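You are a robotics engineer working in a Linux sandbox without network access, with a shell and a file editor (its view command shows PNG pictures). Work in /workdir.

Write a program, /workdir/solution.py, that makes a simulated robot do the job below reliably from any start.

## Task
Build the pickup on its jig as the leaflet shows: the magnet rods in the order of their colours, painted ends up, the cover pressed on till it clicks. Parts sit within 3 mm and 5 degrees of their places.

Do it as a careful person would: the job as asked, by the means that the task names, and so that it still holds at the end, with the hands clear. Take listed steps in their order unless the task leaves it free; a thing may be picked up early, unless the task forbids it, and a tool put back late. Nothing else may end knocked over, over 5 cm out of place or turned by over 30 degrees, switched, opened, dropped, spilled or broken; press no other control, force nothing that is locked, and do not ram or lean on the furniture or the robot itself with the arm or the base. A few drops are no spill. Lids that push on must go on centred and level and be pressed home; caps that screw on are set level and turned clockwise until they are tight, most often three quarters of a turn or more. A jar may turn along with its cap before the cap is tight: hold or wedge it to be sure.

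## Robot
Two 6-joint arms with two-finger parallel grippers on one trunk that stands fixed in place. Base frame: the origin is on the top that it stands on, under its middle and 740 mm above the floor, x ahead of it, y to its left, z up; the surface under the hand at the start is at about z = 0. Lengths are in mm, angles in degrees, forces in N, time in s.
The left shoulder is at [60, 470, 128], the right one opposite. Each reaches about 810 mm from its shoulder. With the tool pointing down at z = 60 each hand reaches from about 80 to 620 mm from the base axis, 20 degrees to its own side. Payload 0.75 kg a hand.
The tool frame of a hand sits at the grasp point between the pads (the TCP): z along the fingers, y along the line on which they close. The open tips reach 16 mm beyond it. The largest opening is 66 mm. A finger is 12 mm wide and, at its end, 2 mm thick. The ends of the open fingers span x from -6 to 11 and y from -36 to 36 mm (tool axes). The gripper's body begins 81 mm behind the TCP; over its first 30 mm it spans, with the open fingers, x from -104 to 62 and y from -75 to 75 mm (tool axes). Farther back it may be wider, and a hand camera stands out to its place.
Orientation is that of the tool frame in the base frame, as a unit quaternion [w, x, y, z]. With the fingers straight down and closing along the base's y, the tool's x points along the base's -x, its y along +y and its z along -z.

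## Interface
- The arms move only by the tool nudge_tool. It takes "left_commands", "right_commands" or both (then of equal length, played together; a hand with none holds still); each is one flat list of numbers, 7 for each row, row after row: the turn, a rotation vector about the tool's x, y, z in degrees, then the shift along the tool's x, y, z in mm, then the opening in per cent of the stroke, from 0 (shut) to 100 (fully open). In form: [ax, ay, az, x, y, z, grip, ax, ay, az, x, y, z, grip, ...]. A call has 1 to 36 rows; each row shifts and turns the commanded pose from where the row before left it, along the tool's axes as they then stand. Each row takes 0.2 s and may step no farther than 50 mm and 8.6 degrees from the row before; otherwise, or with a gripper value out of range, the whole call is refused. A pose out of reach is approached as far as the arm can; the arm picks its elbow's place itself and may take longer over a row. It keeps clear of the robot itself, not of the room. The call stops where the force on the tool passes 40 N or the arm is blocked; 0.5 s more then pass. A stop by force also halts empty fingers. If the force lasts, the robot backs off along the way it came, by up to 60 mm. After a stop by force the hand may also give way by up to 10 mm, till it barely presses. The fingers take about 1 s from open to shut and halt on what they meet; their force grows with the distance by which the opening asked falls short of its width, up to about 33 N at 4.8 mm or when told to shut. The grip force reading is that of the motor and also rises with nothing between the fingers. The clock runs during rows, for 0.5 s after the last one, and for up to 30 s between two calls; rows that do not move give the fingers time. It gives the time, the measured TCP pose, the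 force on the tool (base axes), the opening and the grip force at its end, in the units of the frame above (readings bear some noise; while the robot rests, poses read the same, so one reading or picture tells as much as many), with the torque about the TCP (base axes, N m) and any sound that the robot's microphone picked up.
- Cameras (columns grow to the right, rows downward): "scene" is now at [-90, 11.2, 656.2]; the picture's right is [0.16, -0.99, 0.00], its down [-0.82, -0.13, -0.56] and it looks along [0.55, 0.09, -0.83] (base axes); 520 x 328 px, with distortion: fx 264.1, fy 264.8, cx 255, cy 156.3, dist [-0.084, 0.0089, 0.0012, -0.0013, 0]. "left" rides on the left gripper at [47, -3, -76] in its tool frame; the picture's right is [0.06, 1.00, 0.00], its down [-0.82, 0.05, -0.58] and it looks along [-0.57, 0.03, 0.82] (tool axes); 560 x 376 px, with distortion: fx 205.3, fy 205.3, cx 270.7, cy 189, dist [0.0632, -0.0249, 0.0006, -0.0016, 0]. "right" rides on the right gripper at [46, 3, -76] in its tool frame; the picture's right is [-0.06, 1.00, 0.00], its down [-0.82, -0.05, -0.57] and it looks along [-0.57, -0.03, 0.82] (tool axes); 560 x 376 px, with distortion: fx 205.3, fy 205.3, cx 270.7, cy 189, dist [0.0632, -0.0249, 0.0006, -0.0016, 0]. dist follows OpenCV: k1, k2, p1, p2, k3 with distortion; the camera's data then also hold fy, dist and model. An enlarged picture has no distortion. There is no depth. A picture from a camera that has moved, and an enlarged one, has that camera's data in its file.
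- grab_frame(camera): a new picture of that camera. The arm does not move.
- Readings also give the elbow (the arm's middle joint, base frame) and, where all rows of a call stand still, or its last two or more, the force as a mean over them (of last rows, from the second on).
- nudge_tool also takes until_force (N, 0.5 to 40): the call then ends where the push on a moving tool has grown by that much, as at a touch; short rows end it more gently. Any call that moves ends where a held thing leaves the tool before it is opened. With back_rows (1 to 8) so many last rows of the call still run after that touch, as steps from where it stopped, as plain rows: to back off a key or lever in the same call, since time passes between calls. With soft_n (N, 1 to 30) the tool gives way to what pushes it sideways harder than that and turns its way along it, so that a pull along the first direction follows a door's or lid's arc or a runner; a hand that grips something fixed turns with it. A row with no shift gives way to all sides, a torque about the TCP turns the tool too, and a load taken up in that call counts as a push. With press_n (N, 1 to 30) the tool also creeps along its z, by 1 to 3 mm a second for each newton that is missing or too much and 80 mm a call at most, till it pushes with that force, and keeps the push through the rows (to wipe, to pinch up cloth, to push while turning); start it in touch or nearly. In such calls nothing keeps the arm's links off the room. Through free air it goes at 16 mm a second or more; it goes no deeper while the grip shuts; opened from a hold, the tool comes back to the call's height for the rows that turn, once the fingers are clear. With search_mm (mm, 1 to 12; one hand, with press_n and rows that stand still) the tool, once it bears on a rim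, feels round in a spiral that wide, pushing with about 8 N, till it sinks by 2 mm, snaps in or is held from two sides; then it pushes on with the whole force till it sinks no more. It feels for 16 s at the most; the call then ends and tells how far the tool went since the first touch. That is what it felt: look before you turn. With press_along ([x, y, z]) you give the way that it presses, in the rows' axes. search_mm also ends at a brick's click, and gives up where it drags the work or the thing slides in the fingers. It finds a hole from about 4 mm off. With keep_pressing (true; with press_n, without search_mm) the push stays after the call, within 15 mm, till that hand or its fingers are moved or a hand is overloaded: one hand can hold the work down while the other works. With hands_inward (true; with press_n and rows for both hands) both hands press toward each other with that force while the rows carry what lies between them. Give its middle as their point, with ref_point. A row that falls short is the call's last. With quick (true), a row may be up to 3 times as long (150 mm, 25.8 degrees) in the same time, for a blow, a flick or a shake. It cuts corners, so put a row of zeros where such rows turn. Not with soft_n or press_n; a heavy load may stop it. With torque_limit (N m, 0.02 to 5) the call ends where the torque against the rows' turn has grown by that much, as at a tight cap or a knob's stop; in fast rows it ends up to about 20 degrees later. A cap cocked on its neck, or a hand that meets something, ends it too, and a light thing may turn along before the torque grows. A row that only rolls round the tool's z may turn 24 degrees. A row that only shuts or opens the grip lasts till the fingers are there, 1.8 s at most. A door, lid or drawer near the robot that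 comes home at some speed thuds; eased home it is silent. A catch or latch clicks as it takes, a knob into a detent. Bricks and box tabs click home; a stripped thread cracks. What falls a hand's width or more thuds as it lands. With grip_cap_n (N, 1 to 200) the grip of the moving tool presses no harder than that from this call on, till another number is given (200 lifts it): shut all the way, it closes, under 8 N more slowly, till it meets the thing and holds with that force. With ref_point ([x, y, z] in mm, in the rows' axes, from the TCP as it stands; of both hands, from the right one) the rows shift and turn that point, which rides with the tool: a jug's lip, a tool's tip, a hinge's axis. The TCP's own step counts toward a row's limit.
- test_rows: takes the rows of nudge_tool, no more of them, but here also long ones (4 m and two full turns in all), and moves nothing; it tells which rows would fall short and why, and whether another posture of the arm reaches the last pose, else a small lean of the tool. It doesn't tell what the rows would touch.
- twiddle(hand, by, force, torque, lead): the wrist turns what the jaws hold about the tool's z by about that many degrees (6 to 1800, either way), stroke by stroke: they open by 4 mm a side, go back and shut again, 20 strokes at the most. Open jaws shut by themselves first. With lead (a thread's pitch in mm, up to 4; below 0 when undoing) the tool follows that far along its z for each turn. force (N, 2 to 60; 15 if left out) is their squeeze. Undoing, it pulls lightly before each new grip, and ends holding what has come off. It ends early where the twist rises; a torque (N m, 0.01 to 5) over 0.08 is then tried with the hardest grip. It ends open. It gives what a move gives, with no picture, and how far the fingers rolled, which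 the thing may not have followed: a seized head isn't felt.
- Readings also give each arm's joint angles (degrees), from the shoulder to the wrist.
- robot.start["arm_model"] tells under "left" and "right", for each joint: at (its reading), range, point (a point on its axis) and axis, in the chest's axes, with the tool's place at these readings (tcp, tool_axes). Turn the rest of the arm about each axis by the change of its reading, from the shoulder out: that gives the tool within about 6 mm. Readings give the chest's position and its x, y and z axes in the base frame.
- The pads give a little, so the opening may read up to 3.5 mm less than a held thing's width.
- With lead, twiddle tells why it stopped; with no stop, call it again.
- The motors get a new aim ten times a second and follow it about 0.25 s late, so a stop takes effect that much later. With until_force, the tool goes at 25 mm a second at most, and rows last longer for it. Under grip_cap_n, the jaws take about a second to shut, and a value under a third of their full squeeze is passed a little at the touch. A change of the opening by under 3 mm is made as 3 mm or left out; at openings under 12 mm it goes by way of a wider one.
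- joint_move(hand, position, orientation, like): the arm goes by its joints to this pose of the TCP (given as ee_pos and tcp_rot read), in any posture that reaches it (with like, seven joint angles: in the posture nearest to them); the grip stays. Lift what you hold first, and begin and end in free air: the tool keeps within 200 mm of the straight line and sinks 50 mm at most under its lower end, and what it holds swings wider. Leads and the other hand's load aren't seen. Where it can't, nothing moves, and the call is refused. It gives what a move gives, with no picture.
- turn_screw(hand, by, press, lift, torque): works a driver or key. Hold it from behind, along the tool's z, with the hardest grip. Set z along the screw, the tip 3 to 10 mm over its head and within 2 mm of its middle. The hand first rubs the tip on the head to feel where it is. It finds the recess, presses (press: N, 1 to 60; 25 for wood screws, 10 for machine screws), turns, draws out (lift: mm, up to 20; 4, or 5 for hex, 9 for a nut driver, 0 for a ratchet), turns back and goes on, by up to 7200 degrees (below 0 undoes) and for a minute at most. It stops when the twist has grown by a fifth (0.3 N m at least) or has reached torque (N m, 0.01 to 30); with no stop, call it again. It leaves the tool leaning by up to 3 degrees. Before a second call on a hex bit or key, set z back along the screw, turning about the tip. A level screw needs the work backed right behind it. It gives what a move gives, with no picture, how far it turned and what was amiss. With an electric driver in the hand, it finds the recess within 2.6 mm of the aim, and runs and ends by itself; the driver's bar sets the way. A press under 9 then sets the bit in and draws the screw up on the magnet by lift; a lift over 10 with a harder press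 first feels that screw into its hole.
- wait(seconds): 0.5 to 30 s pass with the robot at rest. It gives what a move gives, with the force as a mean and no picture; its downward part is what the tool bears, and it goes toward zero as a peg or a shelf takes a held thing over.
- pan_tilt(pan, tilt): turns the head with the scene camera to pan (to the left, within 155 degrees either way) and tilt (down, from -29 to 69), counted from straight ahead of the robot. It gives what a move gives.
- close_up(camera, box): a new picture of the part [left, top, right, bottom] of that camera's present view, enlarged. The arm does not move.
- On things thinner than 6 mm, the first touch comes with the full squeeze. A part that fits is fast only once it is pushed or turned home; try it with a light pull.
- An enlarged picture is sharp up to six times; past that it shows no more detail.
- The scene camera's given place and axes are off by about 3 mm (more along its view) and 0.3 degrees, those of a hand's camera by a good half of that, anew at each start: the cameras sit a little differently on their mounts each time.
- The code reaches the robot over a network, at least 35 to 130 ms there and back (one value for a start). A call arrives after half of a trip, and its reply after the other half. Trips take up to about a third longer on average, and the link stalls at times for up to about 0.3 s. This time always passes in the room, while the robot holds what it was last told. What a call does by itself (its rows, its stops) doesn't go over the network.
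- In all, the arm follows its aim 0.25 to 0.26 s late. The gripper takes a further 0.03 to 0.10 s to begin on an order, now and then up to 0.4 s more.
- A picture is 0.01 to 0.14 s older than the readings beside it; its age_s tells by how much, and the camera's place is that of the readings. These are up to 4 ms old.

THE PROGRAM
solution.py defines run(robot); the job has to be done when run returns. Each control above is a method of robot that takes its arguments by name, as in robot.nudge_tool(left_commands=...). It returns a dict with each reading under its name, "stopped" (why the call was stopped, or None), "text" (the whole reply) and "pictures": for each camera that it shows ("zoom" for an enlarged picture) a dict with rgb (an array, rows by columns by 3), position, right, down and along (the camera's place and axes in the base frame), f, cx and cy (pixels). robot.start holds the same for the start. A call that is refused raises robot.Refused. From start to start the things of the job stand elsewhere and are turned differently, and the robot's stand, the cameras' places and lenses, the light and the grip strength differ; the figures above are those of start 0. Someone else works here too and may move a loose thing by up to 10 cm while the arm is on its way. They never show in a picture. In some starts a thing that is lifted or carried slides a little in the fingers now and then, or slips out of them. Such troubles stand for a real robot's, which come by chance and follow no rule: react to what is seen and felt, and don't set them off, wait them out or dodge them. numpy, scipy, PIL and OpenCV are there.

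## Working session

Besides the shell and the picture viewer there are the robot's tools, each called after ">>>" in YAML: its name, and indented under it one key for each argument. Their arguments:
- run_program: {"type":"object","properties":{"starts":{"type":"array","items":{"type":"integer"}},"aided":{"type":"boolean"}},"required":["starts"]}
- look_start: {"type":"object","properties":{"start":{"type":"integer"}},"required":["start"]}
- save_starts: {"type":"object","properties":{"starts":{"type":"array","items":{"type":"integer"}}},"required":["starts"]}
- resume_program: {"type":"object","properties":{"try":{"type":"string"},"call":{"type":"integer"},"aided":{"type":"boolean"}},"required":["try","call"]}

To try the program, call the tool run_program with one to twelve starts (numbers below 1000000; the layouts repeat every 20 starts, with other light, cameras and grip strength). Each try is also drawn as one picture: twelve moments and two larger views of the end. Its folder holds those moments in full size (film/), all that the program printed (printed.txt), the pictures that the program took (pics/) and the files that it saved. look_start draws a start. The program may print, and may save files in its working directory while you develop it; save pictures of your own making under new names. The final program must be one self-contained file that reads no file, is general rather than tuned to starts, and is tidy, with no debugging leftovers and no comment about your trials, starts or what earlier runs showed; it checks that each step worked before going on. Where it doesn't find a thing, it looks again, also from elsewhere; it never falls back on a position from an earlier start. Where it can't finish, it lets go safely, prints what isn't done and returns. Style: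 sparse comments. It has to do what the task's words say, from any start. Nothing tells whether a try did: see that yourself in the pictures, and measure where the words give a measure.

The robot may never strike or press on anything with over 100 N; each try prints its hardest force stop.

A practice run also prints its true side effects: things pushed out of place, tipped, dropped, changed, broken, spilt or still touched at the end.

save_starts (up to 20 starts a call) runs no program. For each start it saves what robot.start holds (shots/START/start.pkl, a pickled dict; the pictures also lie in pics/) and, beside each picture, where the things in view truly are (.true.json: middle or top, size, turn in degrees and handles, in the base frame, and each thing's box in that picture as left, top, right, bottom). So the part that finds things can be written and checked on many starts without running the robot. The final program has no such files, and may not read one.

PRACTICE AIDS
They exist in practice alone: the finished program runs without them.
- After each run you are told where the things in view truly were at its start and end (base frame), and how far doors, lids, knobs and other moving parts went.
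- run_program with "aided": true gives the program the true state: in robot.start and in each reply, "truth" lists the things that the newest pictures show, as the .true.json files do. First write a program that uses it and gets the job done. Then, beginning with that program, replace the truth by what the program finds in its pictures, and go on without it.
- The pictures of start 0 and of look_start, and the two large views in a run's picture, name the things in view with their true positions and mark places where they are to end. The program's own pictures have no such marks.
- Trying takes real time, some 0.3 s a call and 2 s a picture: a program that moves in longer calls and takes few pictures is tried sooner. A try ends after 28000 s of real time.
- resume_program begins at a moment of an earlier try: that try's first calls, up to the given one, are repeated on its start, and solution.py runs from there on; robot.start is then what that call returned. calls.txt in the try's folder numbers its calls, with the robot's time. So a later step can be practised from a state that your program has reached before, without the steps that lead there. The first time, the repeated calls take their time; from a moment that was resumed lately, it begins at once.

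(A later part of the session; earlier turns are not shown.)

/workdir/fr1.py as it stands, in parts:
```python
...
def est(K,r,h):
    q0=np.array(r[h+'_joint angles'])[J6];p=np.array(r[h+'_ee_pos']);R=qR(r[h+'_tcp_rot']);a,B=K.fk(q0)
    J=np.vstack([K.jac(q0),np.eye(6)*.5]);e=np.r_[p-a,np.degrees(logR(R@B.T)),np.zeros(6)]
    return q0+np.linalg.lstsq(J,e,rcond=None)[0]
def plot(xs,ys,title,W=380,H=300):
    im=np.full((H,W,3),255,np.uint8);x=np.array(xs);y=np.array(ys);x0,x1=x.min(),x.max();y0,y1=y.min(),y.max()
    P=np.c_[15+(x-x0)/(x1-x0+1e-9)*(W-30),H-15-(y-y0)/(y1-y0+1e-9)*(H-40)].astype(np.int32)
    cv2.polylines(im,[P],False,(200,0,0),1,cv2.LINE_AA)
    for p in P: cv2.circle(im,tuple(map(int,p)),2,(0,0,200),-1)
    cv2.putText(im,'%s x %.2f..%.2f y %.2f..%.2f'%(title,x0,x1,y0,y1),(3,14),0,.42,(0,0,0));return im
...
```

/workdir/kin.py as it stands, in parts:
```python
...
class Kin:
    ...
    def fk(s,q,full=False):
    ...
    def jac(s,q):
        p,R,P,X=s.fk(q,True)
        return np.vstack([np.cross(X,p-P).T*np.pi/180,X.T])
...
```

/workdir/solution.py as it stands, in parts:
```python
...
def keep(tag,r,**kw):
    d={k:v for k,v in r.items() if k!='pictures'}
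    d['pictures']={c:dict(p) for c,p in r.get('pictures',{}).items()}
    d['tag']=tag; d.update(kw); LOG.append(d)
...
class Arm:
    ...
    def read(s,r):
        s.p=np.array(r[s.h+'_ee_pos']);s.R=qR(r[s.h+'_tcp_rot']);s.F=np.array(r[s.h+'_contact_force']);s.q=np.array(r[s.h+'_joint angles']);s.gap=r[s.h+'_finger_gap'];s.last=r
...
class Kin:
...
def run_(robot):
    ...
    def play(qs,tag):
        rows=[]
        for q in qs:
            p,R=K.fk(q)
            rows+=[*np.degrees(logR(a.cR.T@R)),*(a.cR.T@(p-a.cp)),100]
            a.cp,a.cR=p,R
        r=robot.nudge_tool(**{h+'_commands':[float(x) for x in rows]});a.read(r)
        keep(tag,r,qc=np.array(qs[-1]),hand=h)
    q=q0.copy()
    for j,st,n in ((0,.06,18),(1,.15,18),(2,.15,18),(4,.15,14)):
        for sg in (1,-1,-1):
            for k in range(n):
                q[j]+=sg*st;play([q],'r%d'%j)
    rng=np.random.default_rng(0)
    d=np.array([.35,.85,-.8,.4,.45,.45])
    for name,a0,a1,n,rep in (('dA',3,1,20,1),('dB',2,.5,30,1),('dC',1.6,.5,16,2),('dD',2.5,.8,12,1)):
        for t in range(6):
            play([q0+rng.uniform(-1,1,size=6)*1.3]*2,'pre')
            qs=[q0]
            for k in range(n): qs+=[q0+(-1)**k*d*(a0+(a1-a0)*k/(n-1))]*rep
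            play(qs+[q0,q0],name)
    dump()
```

```bash
cd /workdir; sed -i "s/('009_start0','009_start12')/('010_start0','010_start12','010_start11')/" fr1.py; python3 fr1.py
```

```text
010_start0 pre [ 0.26  0.67 -0.95 -0.12  0.56  0.07] [0.21 0.68 0.54 0.16 0.45 0.28] [5.97 4.1  6.76] [-0.34 -0.89 -0.53]
010_start0 dA [ 0.27  0.76 -0.66 -0.21  0.46 -0.  ] [0.11 0.34 0.34 0.1  0.33 0.09] [0.83 0.47 3.39] [-0.72 -0.7  -1.53]
010_start0 dB [ 0.36  0.92 -1.12 -0.15  0.74  0.02] [0.04 0.18 0.29 0.06 0.12 0.1 ] [0.29 0.96 1.63] [-0.62 -1.93 -1.37]
010_start0 dC [ 0.25  0.73 -0.8  -0.15  0.5   0.04] [0.06 0.22 0.34 0.07 0.1  0.14] [0.69 1.   1.94] [2.75 6.82 0.78]
010_start0 dD [ 0.27  0.9  -0.86 -0.1   0.56  0.02] [0.06 0.19 0.29 0.07 0.35 0.12] [0.7  0.83 2.46] [ 0.4   0.7  -1.57]
010_start12 pre [ 0.26  0.77 -0.37 -1.29 -0.18  0.51] [0.27 0.62 0.39 0.2  0.2  0.33] [5.25 3.17 5.09] [ 0.18  0.49 -0.04]
010_start12 dA [ 0.26  0.87 -0.26 -1.18 -0.09  0.61] [0.14 0.17 0.18 0.15 0.2  0.15] [0.62 0.69 1.23] [-0.6  -1.03 -1.77]
010_start12 dB [ 0.34  0.96 -0.37 -1.37 -0.13  0.6 ] [0.03 0.1  0.08 0.05 0.14 0.1 ] [0.23 0.32 0.97] [-0.05 -0.73 -1.37]
010_start12 dC [ 0.27  0.97 -0.18 -1.37 -0.2   0.49] [0.04 0.13 0.14 0.1  0.16 0.08] [0.44 0.71 0.78] [-0.15 -0.22 -1.4 ]
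010_start12 dD [ 0.25  1.12 -0.58 -1.36  0.05  0.44] [0.07 0.12 0.11 0.04 0.12 0.13] [0.67 0.66 0.84] [ 0.22  0.6  -0.88]
010_start11 pre [ 0.15  0.3   0.04 -0.81  0.27  0.39] [0.25 0.58 0.47 0.19 0.22 0.23] [4.83 3.59 4.78] [ 0.23  0.15 -0.29]
010_start11 dA [ 0.2   0.51  0.01 -0.79  0.46  0.49] [0.06 0.05 0.05 0.14 0.07 0.12] [0.41 0.31 0.64] [-0.53 -1.43 -1.93]
010_start11 dB [ 0.22  0.5   0.07 -0.91  0.27  0.45] [0.03 0.07 0.08 0.08 0.15 0.11] [0.35 0.55 0.68] [ 1.28  2.87 -0.78]
010_start11 dC [ 0.2   0.39  0.24 -0.85  0.19  0.45] [0.04 0.05 0.1  0.03 0.14 0.13] [0.25 0.41 0.71] [ 1.17  2.2  -0.6 ]
010_start11 dD [ 0.31  0.33  0.28 -0.95  0.3   0.46] [0.07 0.02 0.06 0.1  0.12 0.07] [0.7  0.27 0.29] [ 0.02 -0.27 -1.17]
```

View /workdir/pics/m.png

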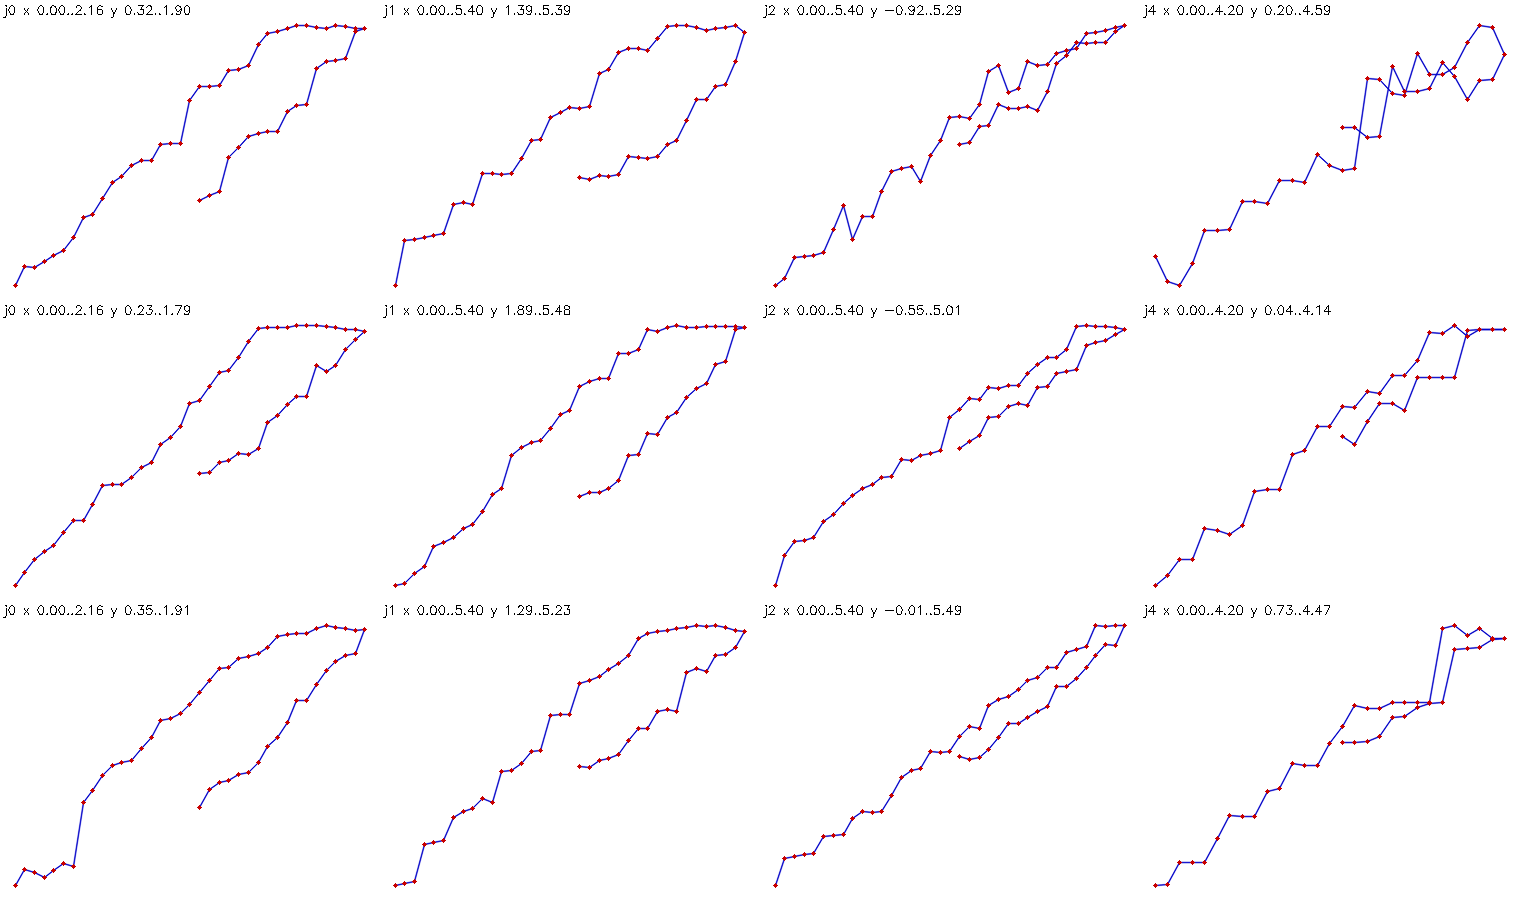

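```bash
cd /workdir
python3 - <<'EOF'
from fr1 import *
L=pickle.load(open('runs/010_start0/log.pkl','rb'));K=Kin(L[0],'right')
def tau(r):
    q=est(K,r,'right');J=K.jac(q).copy();J[:3]*=180/np.pi/1000
    return J.T@np.r_[r['right_contact_force'],r['right_wrist_torque']]
for r in [r for r in L if r['tag']=='r4'][:24]:
    q=est(K,r,'right');p,R=K.fk(r['qc'])
    print(r['qc']-q,tau(r),np.array(r['right_ee_pos'])-p,r['right_joint angles'][5])
R=[r for r in L if 'qc' in r];E=np.array([r['qc']-est(K,r,'right') for r in R]);Tq=np.array([tau(r) for r in R])
for j in range(6):
    c=np.polyfit(E[:,j],Tq[:,j],1);print(j,c,np.std(Tq[:,j]-np.polyval(c,E[:,j])),Tq[:,j].std())
EOF
```

```text
[-0.19 -0.74  0.91  0.09 -0.62  0.18] [ 0.1  -0.6  -0.48  0.09 -0.1  -0.02] [-1.15  1.23 -2.48] 91.8
[-0.19 -0.74  0.91  0.09 -0.47  0.18] [-0.28 -0.3  -0.34 -0.04 -0.15 -0.  ] [-0.94  1.71 -2.44] 91.8
[-0.21 -0.76  0.76  0.09 -0.15  0.16] [-0.05 -1.81 -3.61  0.04 -2.96 -0.01] [-0.83  2.39 -3.29] 91.7
[-0.2  -0.74  0.73  0.09 -0.01  0.17] [-0.15 -2.3  -3.68  0.   -2.75 -0.03] [-0.62  2.76 -3.25] 91.7
[-0.21 -0.8   1.24  0.11 -1.05  0.16] [-0.25  1.68  2.8  -0.12  2.2   0.05] [-1.51  0.84 -1.3 ] 92.8
[-0.21 -0.75  1.07  0.12 -0.48  0.17] [-0.06 -1.4  -2.75 -0.08 -2.23 -0.04] [-0.8   2.11 -1.66] 92.4
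[-0.21 -0.74  1.03  0.12 -0.33  0.16] [-0.41 -2.1  -3.16 -0.22 -2.29 -0.04] [-0.69  2.49 -1.72] 92.4
[-0.2  -0.78  1.08  0.09 -0.23  0.17] [ 0.07 -1.55 -2.61 -0.04 -1.99 -0.01] [-0.48  2.97 -1.78] 92.4
[-0.2  -0.73  0.99  0.07 -0.51  0.17] [ 0.34  0.38  0.67 -0.    0.48  0.01] [-1.07  1.84 -1.85] 92.9
[-0.2  -0.66  0.63  0.07 -0.12  0.17] [-0.05 -2.01 -3.34 -0.11 -2.52  0.03] [-0.95  2.12 -3.01] 92.7
[-0.2  -0.66 -0.24  0.08  0.42  0.17] [-0.02 -1.93 -4.46 -0.11 -3.8   0.02] [-1.14  1.5  -7.57] 92.2
[-0.22 -0.72 -0.17  0.18  0.23  0.16] [ 0.51  0.46 -0.49  0.22 -0.9  -0.04] [-1.23  1.07 -7.84] 92.6
[-0.22 -0.7  -0.18  0.18  0.37  0.16] [-0.17  1.13  0.23 -0.04 -0.48 -0.01] [-1.02  1.45 -7.71] 92.6
[-0.18 -0.67 -0.16  0.08  0.11  0.19] [0.4  1.29 1.13 0.24 0.43 0.04] [-1.31  0.63 -7.38] 93.1
[-0.19 -0.66  0.3   0.08 -0.5   0.18] [-0.05  2.96  3.53 -0.01  2.15  0.  ] [-1.72 -0.05 -4.91] 93.5
[-0.18 -0.67  0.36  0.08 -0.69  0.19] [0.07 2.22 3.33 0.11 2.37 0.02] [-1.83 -0.53 -4.74] 93.6
[-0.21 -0.71  0.72  0.27 -0.54  0.18] [-0.2  -0.91 -1.23 -0.01 -0.79 -0.02] [-0.84  0.8  -3.07] 93.2
[-0.21 -0.67  0.62  0.09 -0.27  0.16] [ 0.14 -1.81 -2.49  0.02 -1.68  0.09] [-1.15  1.62 -3.21] 92.8
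[-0.23 -0.68  0.63  0.12 -0.31  0.15] [-0.3  -0.2  -0.63 -0.16 -0.6   0.04] [-1.27  1.54 -3.25] 92.7
[-0.23 -0.68  0.63  0.12 -0.46  0.15] [ 0.35 -0.32 -0.57  0.1  -0.46  0.06] [-1.48  1.07 -3.28] 92.7
[-0.22 -0.69  1.02  0.12 -0.96  0.16] [0.21 1.99 4.13 0.05 3.47 0.06] [-1.69  0.49 -1.42] 93.0
[-0.17 -0.67  0.86 -0.1  -0.41  0.19] [ 0.31 -1.16 -2.05  0.09 -1.61  0.06] [-1.3   1.91 -1.96] 92.4
[-0.15 -0.7   0.91 -0.1  -0.59  0.19] [0.33 0.56 1.16 0.06 0.95 0.05] [-1.41  1.44 -2.  ] 92.4
[-0.15 -0.65  1.05 -0.1  -0.97  0.2 ] [-0.19  2.22  4.25 -0.14  3.48  0.04] [-1.72  0.56 -0.85] 92.6
0 [-0.6  -0.06] 0.3101094145342291 0.3252531833298533
1 [-0.42  0.18] 1.5349673002923523 1.5485964124295017
2 [ 0.38 -0.24] 2.722396391585092 2.730104469598874
3 [-0.29  0.04] 0.11572391523503978 0.1193187711519129
4 [-2.91 -1.34] 1.9079280048278122 2.2056217816076575
5 [-0.1   0.01] 0.052678377904471246 0.054233430523987755
```

```bash
cd /workdir; python3 - <<'EOF'
from fr1 import *
L=pickle.load(open('runs/010_start12/log.pkl','rb'));K=Kin(L[0],'right')
R=[r for r in L if r['tag'] in('r0','r1','r2','r4')]
Q=np.array([est(K,r,'right') for r in R]);C=np.array([r['qc'] for r in R]);F=np.array([r['right_contact_force'] for r in R]);M=np.array([r['right_wrist_torque'] for r in R])
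n=np.arange(len(R));print(Q[0])
ims=[plot(n,(C-Q)[:,j],'cmd-read j%d'%j,800,170) for j in range(6)]+[plot(n,F[:,j],'F%d'%j,800,170) for j in range(3)]+[plot(n,np.diff([r['time_s'] for r in R],prepend=R[0]['time_s']-1),'dt',800,170)]
cv2.imwrite('pics/m.png',np.vstack([np.hstack(ims[i:i+2]) for i in range(0,10,2)]))
EOF
```

```text
[ 75.78  25.54  77.55  -0.59  76.9  -13.7 ]
```

View /workdir/pics/m.png

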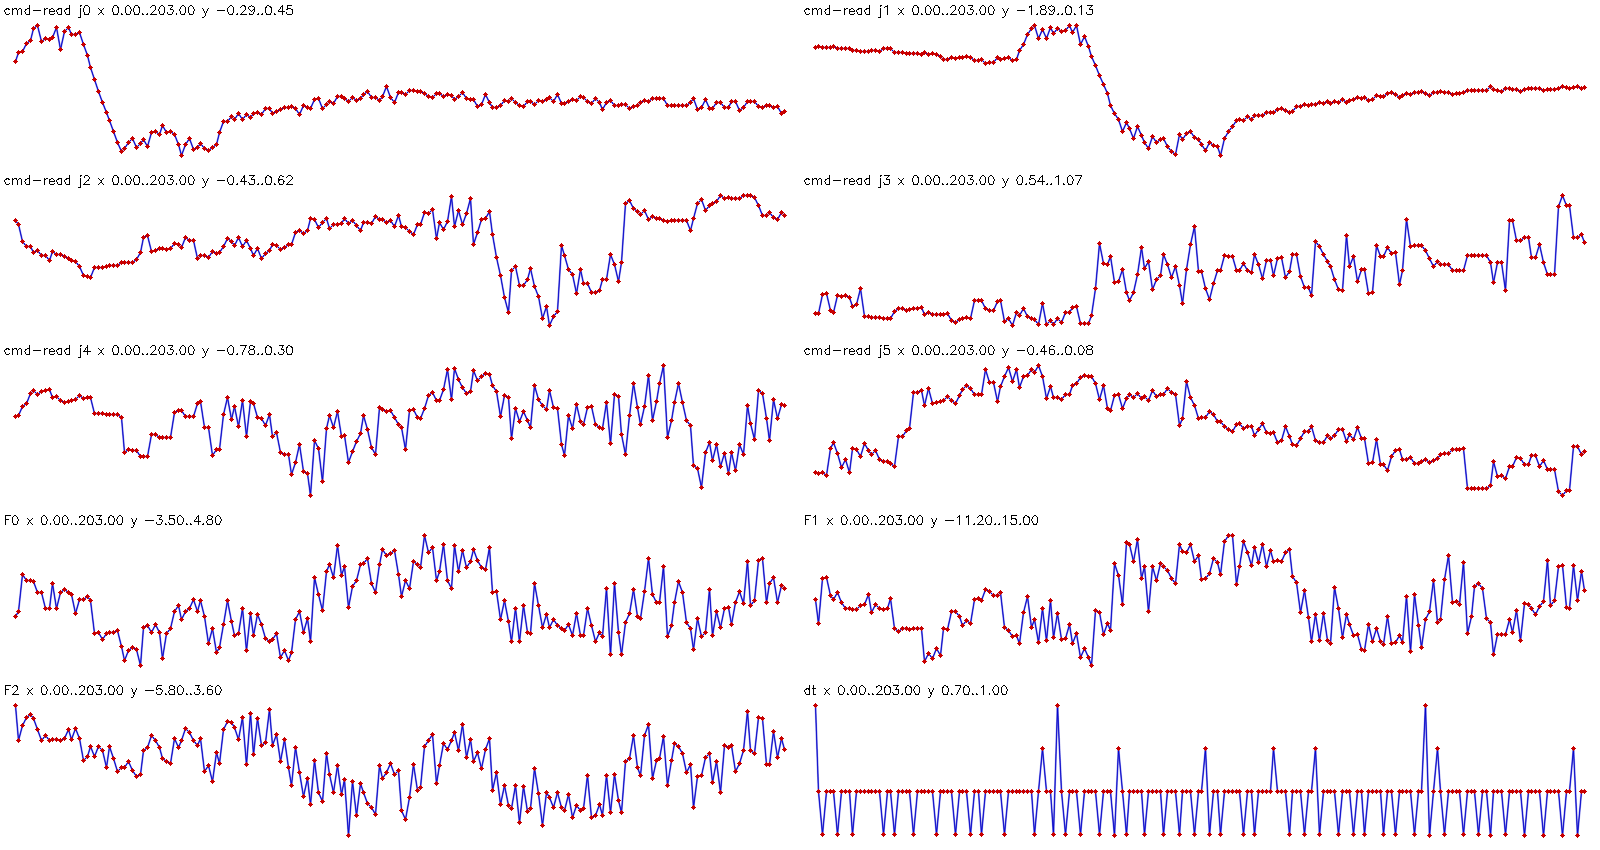

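```bash
cd /workdir; python3 - <<'EOF'
s=open('solution.py').read()
s=s[:s.index("    q=q0.copy()\n")]
s+='''    d=np.array([.35,.85,-.8,.4,.45,.45])
    def dither():
        play([q0]+[q0+(-1)**k*d*(2-1.5*k/29) for k in range(30)]+[q0,q0],'d')
    def raw(row,tag,n=1):
        r=robot.nudge_tool(**{h+'_commands':([float(x) for x in row]+[100])*n+[0,0,0,0,0,0,100]*2});keep(tag,r,row=row)
    dither()
    for k in range(15): raw(np.zeros(6),'zero')
    for ax,st in ((3,.1),(4,.1),(5,.15),(0,.03),(1,.03)):
        dither()
        for sg in (1,-1):
            for k in range(20):
                v=np.zeros(6);v[ax]=sg*st;raw(v,'a%d'%ax)
'''
open('solution.py','w').write(s)
EOF
```

```text
(no output)
```

>>> run_program:
  starts: [12]
  aided: true

```text
start 12: the program ran to its end; ended at 305 s after 224 calls; force stops 0; side effects: none; picture: runs/011_start12/film.png
truly, at the start (base frame, mm): copper base plate middle [130.0, 160.0, 19.0], turned -90.0 degrees; wound bobbin middle [301.0, 49.0, 17.0], turned -152.0 degrees; short magnet rod middle [250.0, -232.0, 18.0], turned -71.0 degrees; medium magnet rod middle [180.0, -95.0, 19.0], turned 110.0 degrees; long magnet rod middle [200.0, -130.0, 20.0], turned -90.0 degrees; white pickup cover middle [295.0, 131.0, 16.0], turned 127.0 degrees; pickup leaflet middle [464.0, -2.0, 133.0], turned -89.0 degrees; pickup jig middle [175.0, -10.0, 26.0], turned -90.0 degrees; brown parts board middle [195.0, -10.0, 9.0], turned -90.0 degrees
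truly, at the end (base frame, mm): copper base plate middle [130.0, 160.0, 19.0], turned -90.0 degrees; wound bobbin middle [301.0, 49.0, 17.0], turned -152.0 degrees; short magnet rod middle [250.0, -232.0, 18.0], turned -71.0 degrees; medium magnet rod middle [180.0, -95.0, 19.0], turned 110.0 degrees; long magnet rod middle [200.0, -130.0, 20.0], turned -90.0 degrees; white pickup cover middle [295.0, 131.0, 16.0], turned 127.0 degrees; pickup jig middle [175.0, -10.0, 26.0], turned -90.0 degrees; brown parts board middle [195.0, -10.0, 9.0], turned -90.0 degrees; pickup leaflet middle [464.0, -2.0, 133.0], turned -89.0 degrees
```

```bash
cd /workdir; python3 - <<'EOF'
from fr1 import *
L=pickle.load(open('runs/011_start12/log.pkl','rb'));K=Kin(L[0],'right')
R=[r for r in L if 'row' in r]
P=np.array([r['right_ee_pos'] for r in R]);F=np.array([r['right_contact_force'] for r in R]);M=np.array([r['right_wrist_torque'] for r in R]);C=np.cumsum([r['row'] for r in R],0)
n=np.arange(len(R));print(R[3]['text'][-600:])
ims=[]
for j in range(3): ims+=[plot(n,F[:,j],'F%d'%j,800,170),plot(n,P[:,j],'P%d'%j,800,170)]
ims+=[plot(n,M[:,0],'M0',800,170),plot(n,C.sum(1),'cmd',800,170)]
cv2.imwrite('pics/m.png',np.vstack([np.hstack(ims[i:i+2]) for i in range(0,8,2)]))
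EOF
```

```text
10.7, 0.0, 99.8, 0.4, 90.7, 93.3]
left_elbow: [62.0, 468.0, 434.0]
right_ee_pos: [177.0, -11.0, 98.9]
right_tcp_rot: [-0.003, -0.706, 0.708, -0.011]
right_contact_force: [0.8, 2.0, -1.3]
right_mean force: [0.94, 2.97, -0.96]
right_wrist_torque: [0.03, -0.1, 0.04]
right_finger_gap: 66.0
right_grip_force: 0.1
right_joint angles: [76.0, 26.2, 0.0, 77.7, -0.8, 77.0, -13.7]
right_elbow: [104.9, -289.0, 370.9]
right joints allow a turn about the tool's z of: [180.0, -160.0]
chest position: [0.0, 0.0, 127.8]
chest axes: [[1.0, 0.0, 0.0], [0.0, 1.0, 0.0], [0.0, 0.0, 1.0]]
head pan, tilt: [-10.7, 65.9]
```

View /workdir/pics/m.png

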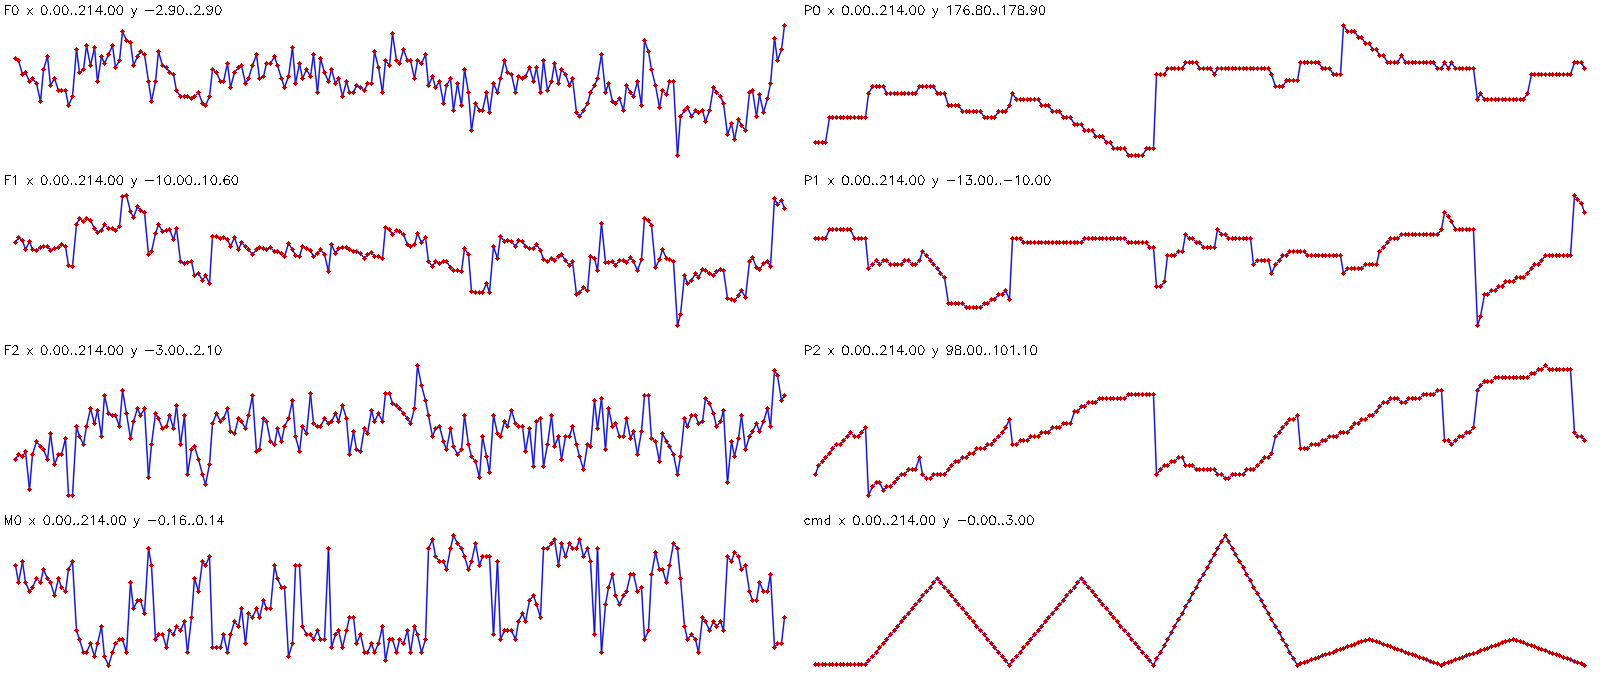

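```bash
cd /workdir && ls && cat lib0.py && cat kin_body.txt
```

```text
cal1.pkl
cal1.py
cal2.py
fitjig.py
fitparts.py
fr1.py
kin.py
kin_body.txt
lib0.py
mont.py
pics
runs
shots
solution.py
start0
vis0.py
vis1.py
import numpy as np, pickle, json, time
from scipy.spatial.transform import Rotation as Rot
np.set_printoptions(precision=2,suppress=True,linewidth=200)
def qR(q): return Rot.from_quat([q[1],q[2],q[3],q[0]]).as_matrix()
def down(yaw):
    c,s=np.cos(np.radians(yaw)),np.sin(np.radians(yaw))
    return np.array([[c,s,0],[s,-c,0],[0,0,-1.]])
LOG=[]
def keep(tag,r,**kw):
    d={k:v for k,v in r.items() if k!='pictures'}
    d['pictures']={c:dict(p) for c,p in r.get('pictures',{}).items()}
    d['tag']=tag; d.update(kw); LOG.append(d)
def dump(): pickle.dump(LOG,open('log.pkl','wb'))
class Arm:
    def __init__(s,robot,h):
        s.r=robot;s.h=h;s.read(robot.start);s.cp=s.p.copy();s.cR=s.R.copy();s.g=100
    def read(s,r):
        s.p=np.array(r[s.h+'_ee_pos']);s.R=qR(r[s.h+'_tcp_rot']);s.F=np.array(r[s.h+'_contact_force']);s.q=np.array(r[s.h+'_joint angles']);s.gap=r[s.h+'_finger_gap'];s.last=r
    def go(s,p,R=None,g=None,step=25,hold=0,**kw):
        R=s.cR if R is None else R
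        if g is not None: s.g=g
        p=np.array(p,float)
        rv=Rot.from_matrix(s.cR.T@R).as_rotvec()
        n=max(1,int(np.ceil(max(np.linalg.norm(p-s.cp)/step,np.degrees(np.linalg.norm(rv))/6))))
        rows=[];Rk=s.cR
        for k in range(n):
            rows+=[*np.degrees(rv/n),*(Rk.T@(p-s.cp)/n),s.g]
            Rk=Rk@Rot.from_rotvec(rv/n).as_matrix()
        rows+=[0,0,0,0,0,0,s.g]*hold
        r=s.r.nudge_tool(**{s.h+'_commands':[float(x) for x in rows]},**kw)
        s.cp=p;s.cR=R;s.read(r)
        keep('go',r,cp=s.cp.copy(),cR=s.cR.copy(),hand=s.h)
        return r
    def show(s,t=''):
        print(t,'t',s.last['time_s'],'err',s.p-s.cp,'rot',np.degrees(Rot.from_matrix(s.R@s.cR.T).as_rotvec()),'F',s.F,'gap',s.gap,s.last['stopped'] or '')
def proj(p,P):
    d=np.array(P,float)-p['position'];z=d@p['along']
    return np.array([p['cx']+p['f']*(d@p['right'])/z, p['cy']+p['f']*(d@p['down'])/z])
def zoom(robot,cam,pic,P,k,tag='z'):
    u,v=proj(pic,P);H,W=pic['rgb'].shape[:2];w=W/k/2;h=H/k/2
    u=min(max(u,w),W-w);v=min(max(v,h),H-h)
    r=robot.close_up(camera=cam,box=[float(x) for x in (u-w,v-h,u+w,v+h)]);keep(tag,r);return r['pictures']['zoom']
def grab(robot,cam,tag='g'):
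    r=robot.grab_frame(camera=cam);keep(tag,r);return r['pictures'][cam]
def tilt(R,ax,deg): return R@Rot.from_euler(ax,deg,degrees=True).as_matrix()
def rot(v):
    t=np.linalg.norm(v)
    if t<1e-12: return np.eye(3)
    k=np.asarray(v)/t; K=np.array([[0,-k[2],k[1]],[k[2],0,-k[0]],[-k[1],k[0],0]])
    return np.eye(3)+np.sin(t)*K+(1-np.cos(t))*K@K
def logR(R): return Rot.from_matrix(R).as_rotvec()
J6=[0,1,3,4,5,6]
class Kin:
    def __init__(s,start,h):
        m=start['arm_model'][h]; c=np.array(start['chest position']);A=np.array(start['chest axes']).T
        s.at=np.array(m['at'])[J6]; s.pt=np.array(m['point'])[J6]@A.T+c; ax=np.array(m['axis'])[J6]@A.T
        s.ax=ax/np.linalg.norm(ax,axis=1)[:,None]
        s.p=A@np.array(m['tcp'])+c; s.R=Rot.from_matrix(A@np.array(m['tool_axes']).T).as_matrix()
    def fk(s,q,full=False):
        R=np.eye(3);t=np.zeros(3);P=[];X=[]
        for j in range(6):
            P.append(R@s.pt[j]+t);X.append(R@s.ax[j])
            Rj=rot(s.ax[j]*np.radians(q[j]-s.at[j]))
            t=t+R@(s.pt[j]-Rj@s.pt[j]);R=R@Rj
        p=R@s.p+t
        if full: return p,R@s.R,np.array(P),np.array(X)
        return p,R@s.R
    def jac(s,q):
        p,R,P,X=s.fk(q,True)
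        return np.vstack([np.cross(X,p-P).T*np.pi/180,X.T])
    def ik(s,p,R,q):
        q=np.array(q,float)
        for i in range(50):
            a,B=s.fk(q); e=np.r_[p-a,np.degrees(logR(R@B.T))]
            if np.abs(e).max()<1e-4: break
            d=np.linalg.lstsq(s.jac(q),e,rcond=None)[0]; q+=d*min(1,20/np.abs(d).max())
        return q
```

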